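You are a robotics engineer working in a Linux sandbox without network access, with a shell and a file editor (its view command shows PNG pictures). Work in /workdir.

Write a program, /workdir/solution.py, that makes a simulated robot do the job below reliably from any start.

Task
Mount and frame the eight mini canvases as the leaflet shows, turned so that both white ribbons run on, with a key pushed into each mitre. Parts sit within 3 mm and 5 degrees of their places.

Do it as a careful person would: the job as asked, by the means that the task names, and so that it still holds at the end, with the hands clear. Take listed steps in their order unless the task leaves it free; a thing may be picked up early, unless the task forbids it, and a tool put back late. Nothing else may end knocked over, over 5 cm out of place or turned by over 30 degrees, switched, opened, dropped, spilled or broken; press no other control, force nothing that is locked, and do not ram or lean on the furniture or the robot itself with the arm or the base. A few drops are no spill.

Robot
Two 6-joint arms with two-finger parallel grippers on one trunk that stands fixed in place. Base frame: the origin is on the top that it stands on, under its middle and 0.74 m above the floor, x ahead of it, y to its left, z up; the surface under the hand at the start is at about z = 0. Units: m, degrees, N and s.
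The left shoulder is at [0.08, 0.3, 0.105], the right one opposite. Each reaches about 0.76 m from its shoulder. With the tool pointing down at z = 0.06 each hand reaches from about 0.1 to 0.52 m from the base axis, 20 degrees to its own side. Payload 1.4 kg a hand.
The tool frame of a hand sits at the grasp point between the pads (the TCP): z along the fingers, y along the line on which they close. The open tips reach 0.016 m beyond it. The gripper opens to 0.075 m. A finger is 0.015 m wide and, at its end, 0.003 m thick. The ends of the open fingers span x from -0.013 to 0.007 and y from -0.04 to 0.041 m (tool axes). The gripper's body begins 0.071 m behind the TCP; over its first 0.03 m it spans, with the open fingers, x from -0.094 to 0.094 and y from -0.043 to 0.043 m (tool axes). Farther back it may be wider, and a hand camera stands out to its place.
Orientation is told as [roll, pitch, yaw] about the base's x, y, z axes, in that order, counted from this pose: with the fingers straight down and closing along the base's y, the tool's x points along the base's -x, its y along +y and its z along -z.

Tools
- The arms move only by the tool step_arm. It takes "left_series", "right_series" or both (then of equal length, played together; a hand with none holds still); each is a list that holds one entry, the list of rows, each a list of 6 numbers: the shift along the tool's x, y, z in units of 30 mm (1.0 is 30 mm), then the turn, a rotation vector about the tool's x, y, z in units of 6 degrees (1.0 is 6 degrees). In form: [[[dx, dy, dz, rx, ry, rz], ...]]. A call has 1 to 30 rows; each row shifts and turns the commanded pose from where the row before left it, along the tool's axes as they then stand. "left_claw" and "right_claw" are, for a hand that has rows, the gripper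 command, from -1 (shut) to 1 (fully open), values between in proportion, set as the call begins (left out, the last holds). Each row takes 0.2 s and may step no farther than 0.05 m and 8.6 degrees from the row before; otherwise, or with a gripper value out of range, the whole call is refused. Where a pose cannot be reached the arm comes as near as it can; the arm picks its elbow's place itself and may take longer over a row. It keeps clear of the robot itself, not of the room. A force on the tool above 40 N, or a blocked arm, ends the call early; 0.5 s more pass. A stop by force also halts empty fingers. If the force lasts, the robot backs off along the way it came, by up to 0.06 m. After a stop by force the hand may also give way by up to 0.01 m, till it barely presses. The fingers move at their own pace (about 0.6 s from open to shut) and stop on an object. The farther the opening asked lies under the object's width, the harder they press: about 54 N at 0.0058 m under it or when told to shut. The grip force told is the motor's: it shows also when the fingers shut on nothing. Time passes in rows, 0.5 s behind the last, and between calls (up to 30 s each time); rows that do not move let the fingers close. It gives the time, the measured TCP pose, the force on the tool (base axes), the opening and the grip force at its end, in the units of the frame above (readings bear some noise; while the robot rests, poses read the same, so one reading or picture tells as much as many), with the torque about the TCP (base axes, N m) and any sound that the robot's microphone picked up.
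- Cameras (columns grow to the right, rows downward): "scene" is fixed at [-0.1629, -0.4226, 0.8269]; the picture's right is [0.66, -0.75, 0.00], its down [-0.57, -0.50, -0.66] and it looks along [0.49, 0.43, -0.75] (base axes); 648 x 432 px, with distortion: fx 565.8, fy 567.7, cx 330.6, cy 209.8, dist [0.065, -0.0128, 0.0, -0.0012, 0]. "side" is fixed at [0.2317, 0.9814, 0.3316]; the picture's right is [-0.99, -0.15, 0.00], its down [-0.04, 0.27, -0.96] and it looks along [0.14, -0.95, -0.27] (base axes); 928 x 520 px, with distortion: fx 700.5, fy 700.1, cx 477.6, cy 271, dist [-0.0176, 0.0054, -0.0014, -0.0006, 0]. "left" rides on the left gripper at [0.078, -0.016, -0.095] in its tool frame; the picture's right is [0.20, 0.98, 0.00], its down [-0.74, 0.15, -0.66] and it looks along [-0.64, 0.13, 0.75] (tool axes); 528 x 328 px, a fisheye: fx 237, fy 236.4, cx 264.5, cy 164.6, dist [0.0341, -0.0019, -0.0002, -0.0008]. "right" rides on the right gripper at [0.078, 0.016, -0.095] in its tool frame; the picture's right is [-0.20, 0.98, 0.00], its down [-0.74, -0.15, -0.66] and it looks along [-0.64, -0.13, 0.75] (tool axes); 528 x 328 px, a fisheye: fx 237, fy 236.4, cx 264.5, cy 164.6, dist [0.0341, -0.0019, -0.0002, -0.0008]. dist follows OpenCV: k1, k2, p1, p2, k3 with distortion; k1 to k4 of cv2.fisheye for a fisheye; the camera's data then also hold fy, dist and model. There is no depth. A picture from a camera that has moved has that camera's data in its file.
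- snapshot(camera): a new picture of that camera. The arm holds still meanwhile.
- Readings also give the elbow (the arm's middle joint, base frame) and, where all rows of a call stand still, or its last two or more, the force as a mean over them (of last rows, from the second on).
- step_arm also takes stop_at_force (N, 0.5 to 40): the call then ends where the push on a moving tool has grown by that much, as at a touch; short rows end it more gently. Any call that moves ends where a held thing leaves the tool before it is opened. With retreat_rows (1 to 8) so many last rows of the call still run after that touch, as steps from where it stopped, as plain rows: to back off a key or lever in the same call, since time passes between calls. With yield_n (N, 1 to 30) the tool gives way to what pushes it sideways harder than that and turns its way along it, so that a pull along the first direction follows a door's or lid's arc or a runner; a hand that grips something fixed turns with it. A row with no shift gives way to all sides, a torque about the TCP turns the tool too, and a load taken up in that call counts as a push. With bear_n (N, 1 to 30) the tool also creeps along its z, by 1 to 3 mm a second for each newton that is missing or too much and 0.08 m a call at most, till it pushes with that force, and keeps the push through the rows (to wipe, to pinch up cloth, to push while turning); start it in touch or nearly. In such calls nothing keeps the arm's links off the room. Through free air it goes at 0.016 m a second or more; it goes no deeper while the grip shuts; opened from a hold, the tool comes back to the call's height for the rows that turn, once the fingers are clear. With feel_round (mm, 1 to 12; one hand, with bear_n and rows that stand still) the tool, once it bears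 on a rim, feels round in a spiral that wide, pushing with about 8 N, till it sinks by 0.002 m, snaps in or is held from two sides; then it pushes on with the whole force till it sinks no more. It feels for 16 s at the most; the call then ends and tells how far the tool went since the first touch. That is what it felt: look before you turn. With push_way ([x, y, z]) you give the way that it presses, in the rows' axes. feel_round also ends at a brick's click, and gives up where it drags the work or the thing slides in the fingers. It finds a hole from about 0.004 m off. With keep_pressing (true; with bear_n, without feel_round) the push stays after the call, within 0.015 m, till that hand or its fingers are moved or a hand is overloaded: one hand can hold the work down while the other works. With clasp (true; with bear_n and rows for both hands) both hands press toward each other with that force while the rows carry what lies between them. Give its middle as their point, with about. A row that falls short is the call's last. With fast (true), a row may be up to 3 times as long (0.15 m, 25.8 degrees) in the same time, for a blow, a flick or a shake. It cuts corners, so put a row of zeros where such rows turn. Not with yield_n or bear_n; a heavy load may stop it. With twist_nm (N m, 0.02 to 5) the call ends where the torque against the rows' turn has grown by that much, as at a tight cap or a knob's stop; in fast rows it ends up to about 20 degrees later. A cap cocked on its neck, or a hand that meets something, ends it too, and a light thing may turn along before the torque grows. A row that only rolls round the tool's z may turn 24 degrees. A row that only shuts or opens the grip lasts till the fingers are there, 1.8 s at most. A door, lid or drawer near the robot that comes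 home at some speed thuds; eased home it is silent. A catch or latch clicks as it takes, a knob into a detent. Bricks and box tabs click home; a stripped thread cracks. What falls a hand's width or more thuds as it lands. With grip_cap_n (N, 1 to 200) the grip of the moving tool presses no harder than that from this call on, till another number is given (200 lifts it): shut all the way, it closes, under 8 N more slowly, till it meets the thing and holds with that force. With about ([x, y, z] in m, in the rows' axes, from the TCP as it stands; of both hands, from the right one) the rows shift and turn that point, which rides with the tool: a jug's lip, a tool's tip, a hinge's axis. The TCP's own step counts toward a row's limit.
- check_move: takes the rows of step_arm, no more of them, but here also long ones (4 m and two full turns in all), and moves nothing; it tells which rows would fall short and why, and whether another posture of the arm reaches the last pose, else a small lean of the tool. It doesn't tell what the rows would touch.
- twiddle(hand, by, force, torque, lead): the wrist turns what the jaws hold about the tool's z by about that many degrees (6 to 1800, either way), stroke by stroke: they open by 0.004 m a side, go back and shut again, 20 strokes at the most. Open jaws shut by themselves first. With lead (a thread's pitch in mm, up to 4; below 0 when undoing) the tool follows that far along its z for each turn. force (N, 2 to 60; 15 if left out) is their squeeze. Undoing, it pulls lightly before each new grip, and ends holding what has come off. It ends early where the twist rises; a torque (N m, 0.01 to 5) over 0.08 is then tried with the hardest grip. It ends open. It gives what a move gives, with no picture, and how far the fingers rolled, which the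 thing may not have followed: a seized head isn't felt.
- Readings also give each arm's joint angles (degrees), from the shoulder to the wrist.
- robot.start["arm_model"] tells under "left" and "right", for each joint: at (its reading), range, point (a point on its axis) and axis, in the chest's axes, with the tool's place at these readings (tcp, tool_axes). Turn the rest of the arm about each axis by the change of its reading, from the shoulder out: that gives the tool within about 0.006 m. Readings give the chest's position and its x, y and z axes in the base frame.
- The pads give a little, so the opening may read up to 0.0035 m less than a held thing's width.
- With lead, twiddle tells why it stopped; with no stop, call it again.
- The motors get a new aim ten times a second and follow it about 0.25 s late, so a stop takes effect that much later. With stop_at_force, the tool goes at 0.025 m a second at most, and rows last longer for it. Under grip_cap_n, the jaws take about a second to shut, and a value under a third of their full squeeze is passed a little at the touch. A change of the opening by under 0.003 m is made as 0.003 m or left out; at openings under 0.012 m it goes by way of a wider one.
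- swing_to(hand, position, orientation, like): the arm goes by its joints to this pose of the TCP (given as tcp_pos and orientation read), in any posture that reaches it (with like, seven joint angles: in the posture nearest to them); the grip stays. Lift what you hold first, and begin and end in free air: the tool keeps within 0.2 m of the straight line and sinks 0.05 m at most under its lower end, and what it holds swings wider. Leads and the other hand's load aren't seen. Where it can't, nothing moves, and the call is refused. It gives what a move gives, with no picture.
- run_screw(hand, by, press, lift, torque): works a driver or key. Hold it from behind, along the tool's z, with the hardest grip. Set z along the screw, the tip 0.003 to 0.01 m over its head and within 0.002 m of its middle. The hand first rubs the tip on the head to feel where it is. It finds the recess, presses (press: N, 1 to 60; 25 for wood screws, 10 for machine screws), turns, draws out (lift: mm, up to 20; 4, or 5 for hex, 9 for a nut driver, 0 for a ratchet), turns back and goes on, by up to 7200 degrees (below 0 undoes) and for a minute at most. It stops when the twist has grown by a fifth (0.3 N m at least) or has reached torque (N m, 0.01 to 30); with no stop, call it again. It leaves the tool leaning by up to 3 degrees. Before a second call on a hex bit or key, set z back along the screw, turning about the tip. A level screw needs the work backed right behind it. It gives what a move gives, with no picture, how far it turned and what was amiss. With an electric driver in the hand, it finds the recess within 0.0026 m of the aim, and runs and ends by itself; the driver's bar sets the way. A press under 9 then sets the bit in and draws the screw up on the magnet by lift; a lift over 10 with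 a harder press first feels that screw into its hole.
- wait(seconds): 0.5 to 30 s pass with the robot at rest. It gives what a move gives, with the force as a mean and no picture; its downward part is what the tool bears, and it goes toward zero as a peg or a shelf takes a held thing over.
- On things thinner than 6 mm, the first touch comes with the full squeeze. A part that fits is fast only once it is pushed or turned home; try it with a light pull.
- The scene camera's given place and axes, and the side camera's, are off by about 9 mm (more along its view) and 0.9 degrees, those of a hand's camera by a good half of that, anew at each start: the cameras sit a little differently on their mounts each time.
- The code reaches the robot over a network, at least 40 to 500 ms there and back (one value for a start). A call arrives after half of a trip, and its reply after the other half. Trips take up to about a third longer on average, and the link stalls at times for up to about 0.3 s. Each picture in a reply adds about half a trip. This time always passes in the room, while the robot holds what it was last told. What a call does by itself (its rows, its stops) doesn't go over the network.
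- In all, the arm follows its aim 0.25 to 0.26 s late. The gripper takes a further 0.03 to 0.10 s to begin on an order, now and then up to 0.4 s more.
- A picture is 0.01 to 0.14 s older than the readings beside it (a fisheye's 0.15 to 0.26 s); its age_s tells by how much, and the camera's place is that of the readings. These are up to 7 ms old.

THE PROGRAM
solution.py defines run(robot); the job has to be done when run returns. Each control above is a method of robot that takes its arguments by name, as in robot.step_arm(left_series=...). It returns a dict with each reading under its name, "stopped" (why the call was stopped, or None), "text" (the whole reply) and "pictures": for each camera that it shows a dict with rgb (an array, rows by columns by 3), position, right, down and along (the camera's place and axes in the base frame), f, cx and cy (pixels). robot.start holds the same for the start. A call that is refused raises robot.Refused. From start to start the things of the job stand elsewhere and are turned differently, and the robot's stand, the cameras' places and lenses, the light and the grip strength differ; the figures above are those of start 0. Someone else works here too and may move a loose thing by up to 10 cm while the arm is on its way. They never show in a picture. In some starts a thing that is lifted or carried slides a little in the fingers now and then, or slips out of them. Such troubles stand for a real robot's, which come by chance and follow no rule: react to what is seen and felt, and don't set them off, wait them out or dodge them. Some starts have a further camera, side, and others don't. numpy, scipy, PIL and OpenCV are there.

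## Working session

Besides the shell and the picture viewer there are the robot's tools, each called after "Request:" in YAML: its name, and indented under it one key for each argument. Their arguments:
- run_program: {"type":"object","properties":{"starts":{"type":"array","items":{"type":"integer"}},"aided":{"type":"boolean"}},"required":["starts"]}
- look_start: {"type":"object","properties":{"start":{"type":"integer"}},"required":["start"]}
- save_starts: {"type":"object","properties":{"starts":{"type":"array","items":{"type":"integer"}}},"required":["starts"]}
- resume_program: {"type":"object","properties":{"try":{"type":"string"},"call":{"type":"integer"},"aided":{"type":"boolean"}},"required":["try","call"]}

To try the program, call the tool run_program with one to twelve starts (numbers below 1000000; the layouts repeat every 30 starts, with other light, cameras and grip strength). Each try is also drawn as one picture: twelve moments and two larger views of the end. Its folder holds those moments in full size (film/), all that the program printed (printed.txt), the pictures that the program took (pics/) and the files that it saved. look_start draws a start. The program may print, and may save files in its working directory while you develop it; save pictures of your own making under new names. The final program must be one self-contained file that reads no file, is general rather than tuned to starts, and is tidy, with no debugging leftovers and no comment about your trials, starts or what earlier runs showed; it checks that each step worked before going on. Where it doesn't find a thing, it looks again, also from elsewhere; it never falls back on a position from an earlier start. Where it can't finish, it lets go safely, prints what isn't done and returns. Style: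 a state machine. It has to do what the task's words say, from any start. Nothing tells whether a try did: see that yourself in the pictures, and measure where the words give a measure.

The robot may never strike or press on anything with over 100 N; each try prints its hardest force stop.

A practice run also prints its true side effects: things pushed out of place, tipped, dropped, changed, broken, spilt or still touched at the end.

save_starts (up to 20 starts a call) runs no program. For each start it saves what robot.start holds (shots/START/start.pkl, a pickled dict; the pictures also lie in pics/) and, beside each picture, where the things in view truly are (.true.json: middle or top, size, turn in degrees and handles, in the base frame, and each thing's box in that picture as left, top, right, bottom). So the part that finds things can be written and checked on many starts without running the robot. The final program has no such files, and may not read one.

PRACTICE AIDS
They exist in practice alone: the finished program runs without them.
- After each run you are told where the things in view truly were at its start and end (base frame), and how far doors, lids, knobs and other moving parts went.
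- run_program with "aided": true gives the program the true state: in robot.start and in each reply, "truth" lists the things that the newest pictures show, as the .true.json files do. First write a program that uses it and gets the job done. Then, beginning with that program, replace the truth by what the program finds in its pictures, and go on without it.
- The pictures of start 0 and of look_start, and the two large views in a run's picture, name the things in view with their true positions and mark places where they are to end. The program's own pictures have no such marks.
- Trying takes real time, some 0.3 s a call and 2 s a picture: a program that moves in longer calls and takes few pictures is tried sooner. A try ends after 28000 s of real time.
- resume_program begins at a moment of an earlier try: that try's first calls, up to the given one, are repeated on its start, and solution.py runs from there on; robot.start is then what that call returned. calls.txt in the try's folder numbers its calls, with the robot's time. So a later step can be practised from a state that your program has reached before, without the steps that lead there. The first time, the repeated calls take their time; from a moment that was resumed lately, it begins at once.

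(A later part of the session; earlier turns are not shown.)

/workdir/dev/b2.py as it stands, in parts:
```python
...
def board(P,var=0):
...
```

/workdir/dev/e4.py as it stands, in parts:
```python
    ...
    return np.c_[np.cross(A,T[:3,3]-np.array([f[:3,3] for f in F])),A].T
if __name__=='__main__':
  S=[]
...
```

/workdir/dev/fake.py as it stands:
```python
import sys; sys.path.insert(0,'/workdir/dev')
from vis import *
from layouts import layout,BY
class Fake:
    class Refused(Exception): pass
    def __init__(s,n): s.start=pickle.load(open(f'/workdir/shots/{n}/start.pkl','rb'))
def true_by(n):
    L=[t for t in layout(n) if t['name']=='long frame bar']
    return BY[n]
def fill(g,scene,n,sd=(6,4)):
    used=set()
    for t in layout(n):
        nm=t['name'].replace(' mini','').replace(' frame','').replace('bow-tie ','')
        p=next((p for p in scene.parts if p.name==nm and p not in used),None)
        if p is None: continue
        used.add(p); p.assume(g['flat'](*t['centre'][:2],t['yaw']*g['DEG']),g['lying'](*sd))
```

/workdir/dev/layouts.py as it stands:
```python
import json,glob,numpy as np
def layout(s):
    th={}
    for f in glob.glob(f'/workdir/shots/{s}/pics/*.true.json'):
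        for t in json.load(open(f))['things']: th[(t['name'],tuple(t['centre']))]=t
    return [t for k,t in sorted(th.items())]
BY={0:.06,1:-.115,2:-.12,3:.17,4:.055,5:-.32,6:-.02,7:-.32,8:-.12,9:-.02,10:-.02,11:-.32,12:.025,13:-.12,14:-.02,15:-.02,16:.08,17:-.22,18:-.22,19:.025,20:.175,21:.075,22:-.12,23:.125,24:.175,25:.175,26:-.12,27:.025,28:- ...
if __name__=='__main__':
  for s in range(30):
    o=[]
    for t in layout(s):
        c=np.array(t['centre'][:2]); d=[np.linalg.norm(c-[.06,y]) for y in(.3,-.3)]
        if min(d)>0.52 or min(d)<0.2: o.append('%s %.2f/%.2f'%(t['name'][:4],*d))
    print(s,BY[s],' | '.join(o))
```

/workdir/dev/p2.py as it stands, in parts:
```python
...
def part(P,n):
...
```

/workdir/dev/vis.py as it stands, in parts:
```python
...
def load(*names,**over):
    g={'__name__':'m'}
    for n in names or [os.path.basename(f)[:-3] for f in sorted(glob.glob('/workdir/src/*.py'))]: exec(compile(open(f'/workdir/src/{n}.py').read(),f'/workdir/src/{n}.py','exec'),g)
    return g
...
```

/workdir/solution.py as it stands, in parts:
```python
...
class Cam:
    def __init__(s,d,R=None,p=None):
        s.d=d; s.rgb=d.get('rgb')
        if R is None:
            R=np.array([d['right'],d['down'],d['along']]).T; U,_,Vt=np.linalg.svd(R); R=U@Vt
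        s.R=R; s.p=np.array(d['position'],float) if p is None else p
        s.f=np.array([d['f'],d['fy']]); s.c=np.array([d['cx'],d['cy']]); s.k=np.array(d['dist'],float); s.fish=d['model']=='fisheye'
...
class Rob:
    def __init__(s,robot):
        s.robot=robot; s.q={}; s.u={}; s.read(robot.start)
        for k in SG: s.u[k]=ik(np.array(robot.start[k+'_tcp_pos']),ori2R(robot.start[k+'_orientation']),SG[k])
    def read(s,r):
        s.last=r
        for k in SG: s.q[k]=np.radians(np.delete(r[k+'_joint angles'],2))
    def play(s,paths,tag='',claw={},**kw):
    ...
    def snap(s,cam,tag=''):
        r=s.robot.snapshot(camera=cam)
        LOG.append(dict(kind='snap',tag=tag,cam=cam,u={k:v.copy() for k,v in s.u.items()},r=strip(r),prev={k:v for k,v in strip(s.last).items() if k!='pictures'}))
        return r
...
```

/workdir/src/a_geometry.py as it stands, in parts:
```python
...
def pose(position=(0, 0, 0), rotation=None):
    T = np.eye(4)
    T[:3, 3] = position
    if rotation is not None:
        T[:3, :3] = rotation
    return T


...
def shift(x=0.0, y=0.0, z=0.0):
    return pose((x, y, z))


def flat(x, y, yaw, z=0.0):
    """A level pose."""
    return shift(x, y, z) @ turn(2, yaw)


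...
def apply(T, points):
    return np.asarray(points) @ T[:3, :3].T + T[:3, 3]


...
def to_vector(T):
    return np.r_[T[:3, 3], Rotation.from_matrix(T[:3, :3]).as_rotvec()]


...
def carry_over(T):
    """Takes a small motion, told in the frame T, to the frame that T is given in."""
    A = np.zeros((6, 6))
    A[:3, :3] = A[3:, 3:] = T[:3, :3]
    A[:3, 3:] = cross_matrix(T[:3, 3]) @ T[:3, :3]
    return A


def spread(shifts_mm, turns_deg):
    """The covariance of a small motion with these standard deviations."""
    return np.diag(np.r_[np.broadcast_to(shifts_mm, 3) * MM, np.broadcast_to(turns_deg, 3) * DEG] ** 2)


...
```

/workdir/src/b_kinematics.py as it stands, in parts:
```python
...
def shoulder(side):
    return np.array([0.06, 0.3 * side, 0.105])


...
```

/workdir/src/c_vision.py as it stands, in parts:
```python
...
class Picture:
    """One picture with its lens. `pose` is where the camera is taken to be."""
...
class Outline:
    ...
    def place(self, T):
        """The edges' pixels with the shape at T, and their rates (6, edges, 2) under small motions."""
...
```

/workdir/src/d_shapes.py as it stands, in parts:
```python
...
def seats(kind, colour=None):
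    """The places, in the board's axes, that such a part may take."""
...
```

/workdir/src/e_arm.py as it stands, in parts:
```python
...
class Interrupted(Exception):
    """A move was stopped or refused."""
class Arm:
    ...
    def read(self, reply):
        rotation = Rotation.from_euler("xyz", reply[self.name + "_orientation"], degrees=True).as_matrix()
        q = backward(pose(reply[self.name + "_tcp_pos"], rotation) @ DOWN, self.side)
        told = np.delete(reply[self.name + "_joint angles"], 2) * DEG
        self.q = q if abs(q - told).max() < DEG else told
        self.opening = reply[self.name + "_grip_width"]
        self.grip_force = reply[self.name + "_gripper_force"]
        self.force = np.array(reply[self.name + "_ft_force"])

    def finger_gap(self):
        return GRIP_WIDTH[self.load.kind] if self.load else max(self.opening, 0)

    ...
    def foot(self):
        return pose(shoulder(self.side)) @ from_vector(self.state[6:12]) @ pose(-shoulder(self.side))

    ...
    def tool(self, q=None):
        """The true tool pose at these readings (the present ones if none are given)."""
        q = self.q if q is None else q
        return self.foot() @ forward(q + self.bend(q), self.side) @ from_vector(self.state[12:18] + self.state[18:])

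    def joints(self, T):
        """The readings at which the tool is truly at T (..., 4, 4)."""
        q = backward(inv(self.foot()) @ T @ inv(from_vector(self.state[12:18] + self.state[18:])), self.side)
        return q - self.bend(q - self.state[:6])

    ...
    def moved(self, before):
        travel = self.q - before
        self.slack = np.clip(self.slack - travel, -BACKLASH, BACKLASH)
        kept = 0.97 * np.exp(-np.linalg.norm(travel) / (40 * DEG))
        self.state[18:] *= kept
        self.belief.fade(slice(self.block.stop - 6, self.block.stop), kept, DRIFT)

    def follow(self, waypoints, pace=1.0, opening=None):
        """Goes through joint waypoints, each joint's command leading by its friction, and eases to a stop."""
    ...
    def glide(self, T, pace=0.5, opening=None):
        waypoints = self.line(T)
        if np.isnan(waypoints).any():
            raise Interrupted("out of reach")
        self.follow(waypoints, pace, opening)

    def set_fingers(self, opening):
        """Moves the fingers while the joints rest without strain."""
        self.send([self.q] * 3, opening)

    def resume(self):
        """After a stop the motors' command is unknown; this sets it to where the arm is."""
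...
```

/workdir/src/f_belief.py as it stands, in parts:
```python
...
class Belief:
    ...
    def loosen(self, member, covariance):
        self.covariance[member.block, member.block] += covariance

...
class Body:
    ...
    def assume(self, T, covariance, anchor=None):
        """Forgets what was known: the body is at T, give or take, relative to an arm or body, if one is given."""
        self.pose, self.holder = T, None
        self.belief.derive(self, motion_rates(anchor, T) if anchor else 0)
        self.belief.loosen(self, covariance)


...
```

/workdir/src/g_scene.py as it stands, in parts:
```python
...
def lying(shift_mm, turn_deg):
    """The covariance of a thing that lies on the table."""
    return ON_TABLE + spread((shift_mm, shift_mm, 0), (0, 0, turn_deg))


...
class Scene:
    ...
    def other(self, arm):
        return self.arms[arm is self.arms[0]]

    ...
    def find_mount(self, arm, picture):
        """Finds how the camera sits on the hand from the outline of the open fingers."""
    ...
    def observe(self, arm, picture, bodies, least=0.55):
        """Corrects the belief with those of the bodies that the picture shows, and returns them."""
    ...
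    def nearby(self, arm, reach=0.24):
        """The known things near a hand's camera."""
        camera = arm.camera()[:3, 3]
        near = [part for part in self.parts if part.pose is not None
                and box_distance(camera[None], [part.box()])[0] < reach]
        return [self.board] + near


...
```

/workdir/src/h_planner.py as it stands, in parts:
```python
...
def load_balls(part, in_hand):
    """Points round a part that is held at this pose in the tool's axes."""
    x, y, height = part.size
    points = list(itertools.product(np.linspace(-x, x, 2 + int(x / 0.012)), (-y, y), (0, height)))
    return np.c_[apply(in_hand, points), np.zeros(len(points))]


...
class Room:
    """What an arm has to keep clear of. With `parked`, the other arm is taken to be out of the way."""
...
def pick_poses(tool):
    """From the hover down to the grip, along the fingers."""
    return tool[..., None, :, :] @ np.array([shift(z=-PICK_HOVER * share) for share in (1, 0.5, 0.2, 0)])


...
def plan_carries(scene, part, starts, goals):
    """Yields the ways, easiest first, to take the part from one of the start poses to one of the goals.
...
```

View /workdir/v/a.png

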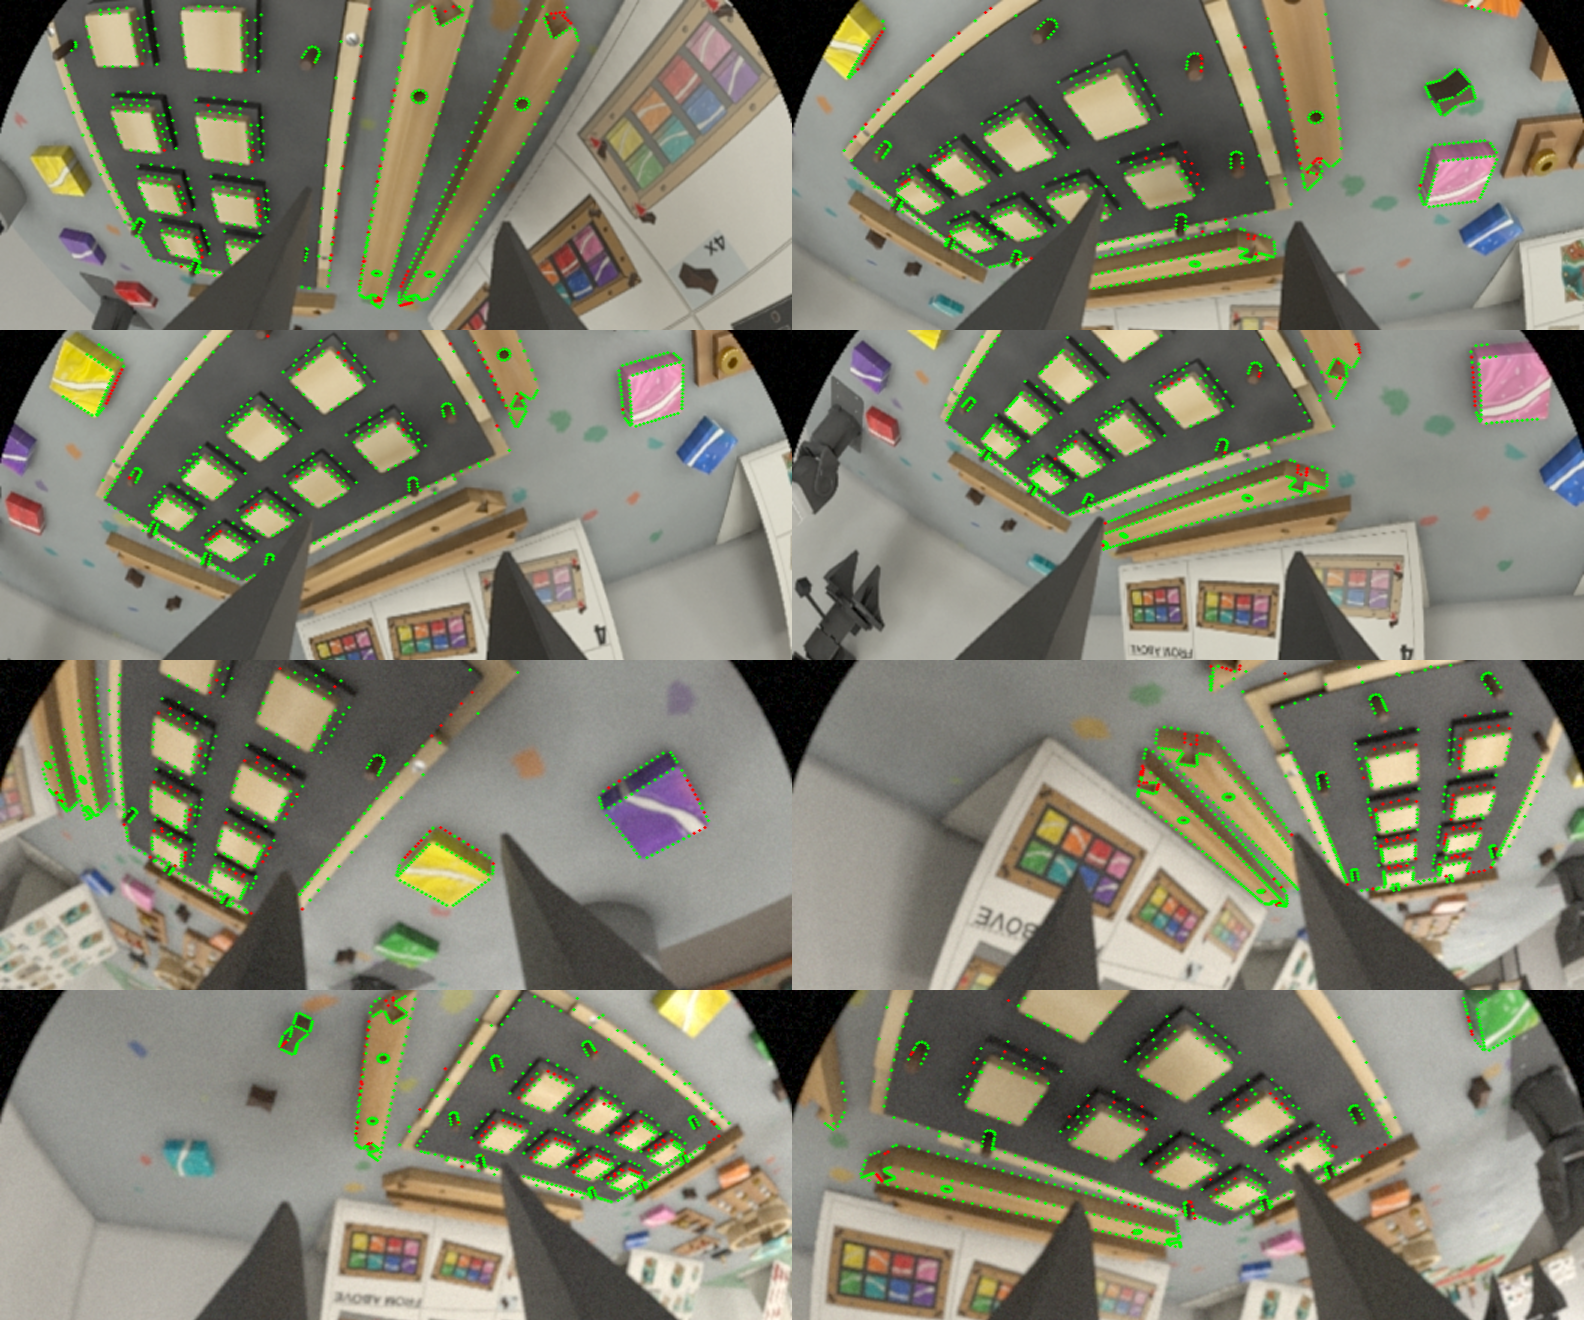

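```bash
cd /workdir && cat > src/i_hands.py <<'E'
# --------------------------------------------------------------------------------------
# Taking, carrying and letting go
# --------------------------------------------------------------------------------------

FRESH_GRIP = spread((0.7, 0.3, 0.5), (0.5, 0.8, 0.4))  # of a part in the tool's axes


def travel(scene, arm, goal, opening=None):
    """Takes the arm through the air to the joint angles `goal`."""
    load = load_balls(arm.load, arm.load.pose) if arm.load else None
    path = None if np.isnan(goal).any() else Room(scene, arm).way(
        arm.q, goal, max(arm.finger_gap(), opening or 0), load)
    if path is None:
        raise Interrupted("no free way")
    arm.follow(path, 1.0, opening)


def park(scene, arm):
    if abs(arm.q - PARKED).max() > 8 * DEG:
        travel(scene, arm, PARKED)


def look(scene, arm, *wanted):
    """Takes a picture and corrects the belief with what it shows."""
    bodies = list(dict.fromkeys([*wanted, *scene.nearby(arm)]))
    return scene.observe(arm, scene.snapshot(arm), bodies)


def attach(arm, part):
    """The pads centre the part and lay its faces against theirs."""
    held = inv(arm.tool()) @ part.place()
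    axis = held[:3, abs(held[1, :3]).argmax()]
    pinch = apply(inv(held), PINCH)
    held[:3, :3] = Rotation.from_rotvec(np.cross(axis, (0, np.sign(axis[1]), 0))).as_matrix() @ held[:3, :3]
    held[:3, 3] = PINCH - held[:3, :3] @ pinch
    held[1, 3] = 0
    part.assume(held, in_hand(held, FRESH_GRIP))
    part.holder, arm.load = arm, part


def in_hand(held, covariance):
    """A covariance, told about the pads in the tool's axes, in the axes of the held part."""
    lever = carry_over(inv(held) @ pose(PINCH))
    return lever @ covariance @ lever.T


def detach(arm, covariance):
    part, arm.load = arm.load, None
    part.assume(part.place(), covariance, arm)


E
cat > dev/harness.py <<'E'
import pickle as _pk, time as _tm, traceback as _tb
class _Rec:
    def __init__(s, robot):
        s.robot, s.start, s.Refused, s.n, s.t = robot, robot.start, robot.Refused, 0, 0
        s.f = open('rec.pkl', 'wb') if not hasattr(robot, 'replay') else None
        s.put(('start', {}, robot.start))
    def put(s, e):
        if s.f is None: return
        name, kw, r = e
        if isinstance(r, dict) and r.get('pictures'):
            r = dict(r, pictures={k: dict(p, rgb=cv2.imencode('.png', np.ascontiguousarray(p['rgb']))[1].tobytes()) for k, p in r['pictures'].items()})
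        _pk.dump((name, kw, r), s.f); s.f.flush()
    def __getattr__(s, name):
        def call(**kw):
            s.n += 1
            try: r = getattr(s.robot, name)(**kw)
            except s.Refused as e:
                s.put((name, kw, str(e))); LOG('REFUSED', name, str(e)[:200]); raise
            s.put((name, kw, r)); s.t = r.get('time_s', s.t)
            for k in r:
                if 'leant' in k: LOG('ALARM', k)
            return r
        return call
_R = None; _out = None
def LOG(*a):
    global _out
    line = '[%d %.0fs] ' % (_R.n, _R.t) + ' '.join(str(x) for x in a)
    if hasattr(_R.robot, 'replay'): print(line); return
    _out = _out or open('out.txt', 'w')
    _out.write(line + '\n'); _out.flush()
def MMD(v): return np.array2string(np.asarray(v) * np.repeat([1e3, 1 / DEG], 3), precision=2, suppress_small=True, floatmode='fixed', separator=' ')
def run(robot):
    global _R
    _R = _Rec(robot)
    try: _main(_R)
    except Exception:
        LOG(_tb.format_exc()); print(_tb.format_exc()[-300:])
E
cat > dev/build.py <<'E'
"""build.py [experiment.py] : solution.py = src + harness (+ experiment); build.py final : src only"""
import sys,glob,pickle,json
sys.path.insert(0,'/workdir/dev')
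src=''.join(open(f).read().rstrip('\n')+'\n\n\n' for f in sorted(glob.glob('/workdir/src/*.py'))).rstrip('\n')+'\n'
if sys.argv[1:]!=['final']:
    if len(sys.argv)>1:
        from layouts import layout,BY
        tab={}
        for s in range(30):
            st=pickle.load(open(f'/workdir/shots/{s}/start.pkl','rb'))
            tab[tuple(st['pictures']['scene']['position'])]=(s,BY[s],[(t['name'].replace(' mini','').replace(' frame','').replace('bow-tie ',''),*t['centre'][:2],t['yaw']) for t in layout(s)])
        src+='\nTABLE='+repr(tab)+'\n'+open('/workdir/dev/xcommon.py').read()+open(sys.argv[1]).read()
    else: src+='\n_main=run\n'+open('/workdir/dev/hooks.py').read()
    src+=open('/workdir/dev/harness.py').read()
open('/workdir/solution.py','w').write(src); compile(src,'solution.py','exec')
E
cat > dev/xcommon.py <<'E'
def setup(robot):
    s,by,things=TABLE[tuple(robot.start['pictures']['scene']['position'])]
    sc=Scene(robot)
    for a in sc.arms: LOG('mount',sc.find_mount(a,Picture(robot.start['pictures'][a.name])))
    sc.board.assume(flat(.27 if s==23 else .32,by,0),lying(10,1)); used=set()
    for nm,x,y,yaw in things:
        p=next((p for p in sc.parts if p.name==nm and p not in used),None)
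        if p: used.add(p); p.assume(flat(x,y,yaw*DEG),lying(2,1.5))
    for a in sc.arms: park(sc,a)
    for a in sc.arms:
        d=sc.board.pose[:2,3]-shoulder(a.side)[:2]; h=np.arctan2(d[1],d[0])
        if np.linalg.norm(d)>.62: continue
        for r,dh,roll,z in((np.linalg.norm(d)-.06,0,0,.13),(np.linalg.norm(d)-.02,0,50*a.side,.11)):
            T=flat(*(shoulder(a.side)[:2]+np.clip(r,.24,.44)*np.array([np.cos(h),np.sin(h)])),h+roll*DEG,z)@DOWN
            try: travel(sc,a,a.joints(T)); LOG('calib',a.name,len(look(sc,a)))
            except Interrupted as e: LOG('calib',e)
        park(sc,a)
    return s,sc
def take(sc,part,c):
    arm=c.arm; w=GRIP_WIDTH[part.kind]
    park(sc,sc.other(arm))
    travel(sc,arm,arm.joints(pick_poses(part.place()@c.grip)[0]),w+PICK_GAP)
    sc.belief.loosen(part,lying(1,1))
    LOG('hover',part.name,part in look(sc,arm,part),MMD(to_vector(inv(pick_poses(part.place()@c.grip)[0])@arm.tool())))
    P=pick_poses(part.place()@c.grip)
    arm.follow(np.vstack([arm.line(P[1]),arm.line(P[3],P[1])]),.4)
    LOG('down',part in look(sc,arm,part),MMD(to_vector(inv(part.place()@c.grip)@arm.tool())))
    arm.set_fingers(0)
    LOG('shut',arm.opening,arm.grip_force)
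    attach(arm,part); h0=part.pose
    arm.glide(shift(z=.05)@arm.tool() if not np.isnan(arm.line(shift(z=.05)@arm.tool())).any() else pick_poses(arm.tool())[0],.5)
    LOG('lifted',part in look(sc,arm,part),MMD(to_vector(part.pose@inv(h0))))
def err(sc,part,seat): return to_vector(inv(sc.board.pose@seat)@part.place())
E
cat > dev/x1.py <<'E'
def _main(robot):
    s,sc=setup(robot)
    best=None
    for p in sc.parts[:8]:
        if p.pose is None: continue
        c=next(plan_carries(sc,p,[p.pose],[sc.board.pose@seats('canvas',p.colour)[0]]),None)
        if c and (best is None or c[0].cost<best[0].cost): best=(c[0],p)
    c,p=best; arm=c.arm; seat=seats('canvas',p.colour)[0]
    LOG(p.name,arm.name,c.cost)
    take(sc,p,c)
    goal=lambda dz,dx=0,dy=0: sc.board.pose@seat@shift(dx,dy,dz)@inv(p.pose)
    travel(sc,arm,arm.joints(goal(.035)))
    LOG('over',len(look(sc,arm,p)),MMD(err(sc,p,seat)),(arm.q/DEG).round())
    rng=np.random.default_rng(s)
    for i,off in enumerate((0,0,1,1,1.5,1.5,2,2,3,3,0,0)):
        a=rng.uniform(0,6.3); d=off*MM*np.array([np.cos(a),np.sin(a)])
        arm.follow(np.vstack([arm.line(goal(.022,*d)),arm.line(goal(.0105,*d),goal(.022,*d))]),.25)
        look(sc,arm,p); LOG('--',i,'want',(d*1e3).round(1),'near',MMD(err(sc,p,seat)))
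        if s in(0,12):
            arm.glide(goal(-.002,*d),.15)
            sc.belief.loosen(p,in_hand(p.pose,spread((.3,.1,.3),(.2,.5,.2))))
            look(sc,arm,p); LOG('   pressed',MMD(err(sc,p,seat)),arm.force)
        else:
            arm.glide(goal(.0065,*d),.15)
            way=arm.tool()[:3,:3].T@(0,0,-1); t0=_R.t; q0=arm.q
            r=robot.step_arm(**{arm.name+'_series':[[[0]*6]]},bear_n=10,feel_round=3,push_way=way.tolist())
            arm.read(r); arm.moved(q0)
            sc.belief.loosen(p,in_hand(p.pose,spread((.3,.1,.3),(.2,.5,.2))))
            look(sc,arm,p); LOG('   felt',MMD(err(sc,p,seat)),arm.force,round(_R.t-t0,1),r['stopped'])
            if i in (0,6): LOG(r['text'])
            q0=arm.q; arm.resume(); LOG('   resume',((arm.q-q0)/DEG).round(2))
        h=p.pose
        arm.glide(shift(z=.03)@arm.tool(),.3)
        look(sc,arm,p); LOG('   up',MMD(err(sc,p,seat)))
    arm.follow(np.vstack([arm.line(goal(.022)),arm.line(goal(-.002),goal(.022))]),.2)
    look(sc,arm,p); LOG('last',MMD(err(sc,p,seat)))
    arm.set_fingers(GRIP_WIDTH['canvas']+RELEASE_GAP); detach(arm,spread(.7,1))
    arm.glide(shift(z=.04)@arm.tool(),.3)
    look(sc,arm,p); LOG('left',MMD(err(sc,p,seat)))
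    park(sc,arm)
E
cat > dev/replay.py <<'E'
import pickle,cv2,numpy as np,sys,glob
sys.path.insert(0,'/workdir/dev')
def records(d):
    f=open(d+'/rec.pkl','rb'); L=[]
    while True:
        try: L.append(pickle.load(f))
        except EOFError: return L
def dec(r):
    if isinstance(r,dict) and r.get('pictures'):
        r=dict(r,pictures={k:dict(p,rgb=cv2.imdecode(np.frombuffer(p['rgb'],np.uint8),1)) for k,p in r['pictures'].items()})
    return r
class Done(BaseException): pass
class Replay:
    replay=True
    class Refused(Exception): pass
    def __init__(s,d,stop=None):
        s.L=records(d); s.start=dec(s.L[0][2]); s.i=0; s.stop=stop
    def __getattr__(s,name):
        def call(**kw):
            s.i+=1
            if s.i>=len(s.L) or (s.stop and s.i>s.stop): raise Done
            n,k,r=s.L[s.i]
            if n!=name: print('DIVERGED at',s.i,n,name); raise Done
            if isinstance(r,str): raise s.Refused(r)
            return dec(r)
        return call
def program(f):
    g={'__name__':'m'}; exec(compile(open(f).read(),f,'exec'),g); return g
def rundir(tag): return sorted(glob.glob(f'/workdir/runs/{tag}'))[-1]
E
cat > dev/sim.py <<'E'
"""ideal stand-in robot: follows commands exactly, returns the start picture (smoke tests only)"""
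from fake import *
from scipy.spatial.transform import Rotation as Ro
class Sim(Fake):
    replay=True
    def __init__(s,n,g):
        Fake.__init__(s,n); s.g=g; s.r={k:v for k,v in s.start.items() if k!='pictures'}; s.T={}
        for k in('left','right'): s.T[k]=g['pose'](s.r[k+'_tcp_pos'],Ro.from_euler('xyz',s.r[k+'_orientation'],degrees=True).as_matrix())@g['DOWN']
    def rep(s):
        g=s.g
        for k,T in s.T.items():
            s.r[k+'_tcp_pos']=T[:3,3].tolist(); s.r[k+'_orientation']=Ro.from_matrix((T@g['DOWN'])[:3,:3]).as_euler('xyz',degrees=True).tolist()
            s.r[k+'_joint angles']=np.insert(g['backward'](T,1 if k=='left' else -1)/g['DEG'],2,0).tolist()
        return dict(s.r,stopped=None,text='')
    def step_arm(s,**kw):
        for k in s.T:
            rows=kw.get(k+'_series',[[]])[0]; assert len(rows)<=30
            for r in rows:
                v=np.array(r)*np.repeat([.03,np.radians(6)],3); assert np.linalg.norm(v[:3])<=.05 and np.linalg.norm(v[3:])<=np.radians(8.6),r
                s.T[k]=s.T[k]@s.g['from_vector'](v)
            if rows: s.r['time_s']+=.5+.2*len(rows)
            if k+'_claw' in kw: s.r[k+'_grip_width']=.075*(kw[k+'_claw']+1)/2
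        return s.rep()
    def swing_to(s,**kw): return s.rep()
    def wait(s,**kw): return s.rep()
    def snapshot(s,camera):
        p=dict(s.start['pictures'][camera]); p['rgb']=np.full_like(p['rgb'],120); return {'pictures':{camera:p}}
if __name__=='__main__':
    from replay import program
    g=program('/workdir/solution.py'); g['run'](Sim(int(sys.argv[1]),g))
E
python dev/build.py dev/x1.py && time python dev/sim.py 0 | cut -c1-150 | (head -14; tail -5)
```

```text
[0 0s] mount True
[0 0s] mount True
[4 10s] calib left 0
[6 13s] calib left 0
[9 20s] calib right 0
[11 22s] calib right 0
[12 27s] pink canvas left 0.012294539578989551
[14 30s] hover pink canvas False [-7.41 -4.54  5.23 -0.26 -0.88 -1.14]
[16 33s] down False [ 3.65  2.42 13.58 -0.97  1.23  0.78]
[17 34s] shut 0.0 0.0
[19 35s] lifted False [ 0.00 -0.00 -0.00  0.00  0.00  0.00]
[22 44s] over 0 [-0.03  1.03 36.10  1.46 -0.20 -1.28] [ 39.   6. 113.  62.  91. -52.]
[24 46s] -- 0 want [-0. -0.] near [-0.11 -3.71  0.64 -1.18 -0.01  0.80]
[26 47s]    pressed [-1.95  1.09 -4.56  0.88  0.26 -0.82] [0.6 0.5 0. ]
real	0m8.297s
user	0m15.849s
sys	0m0.319s
```

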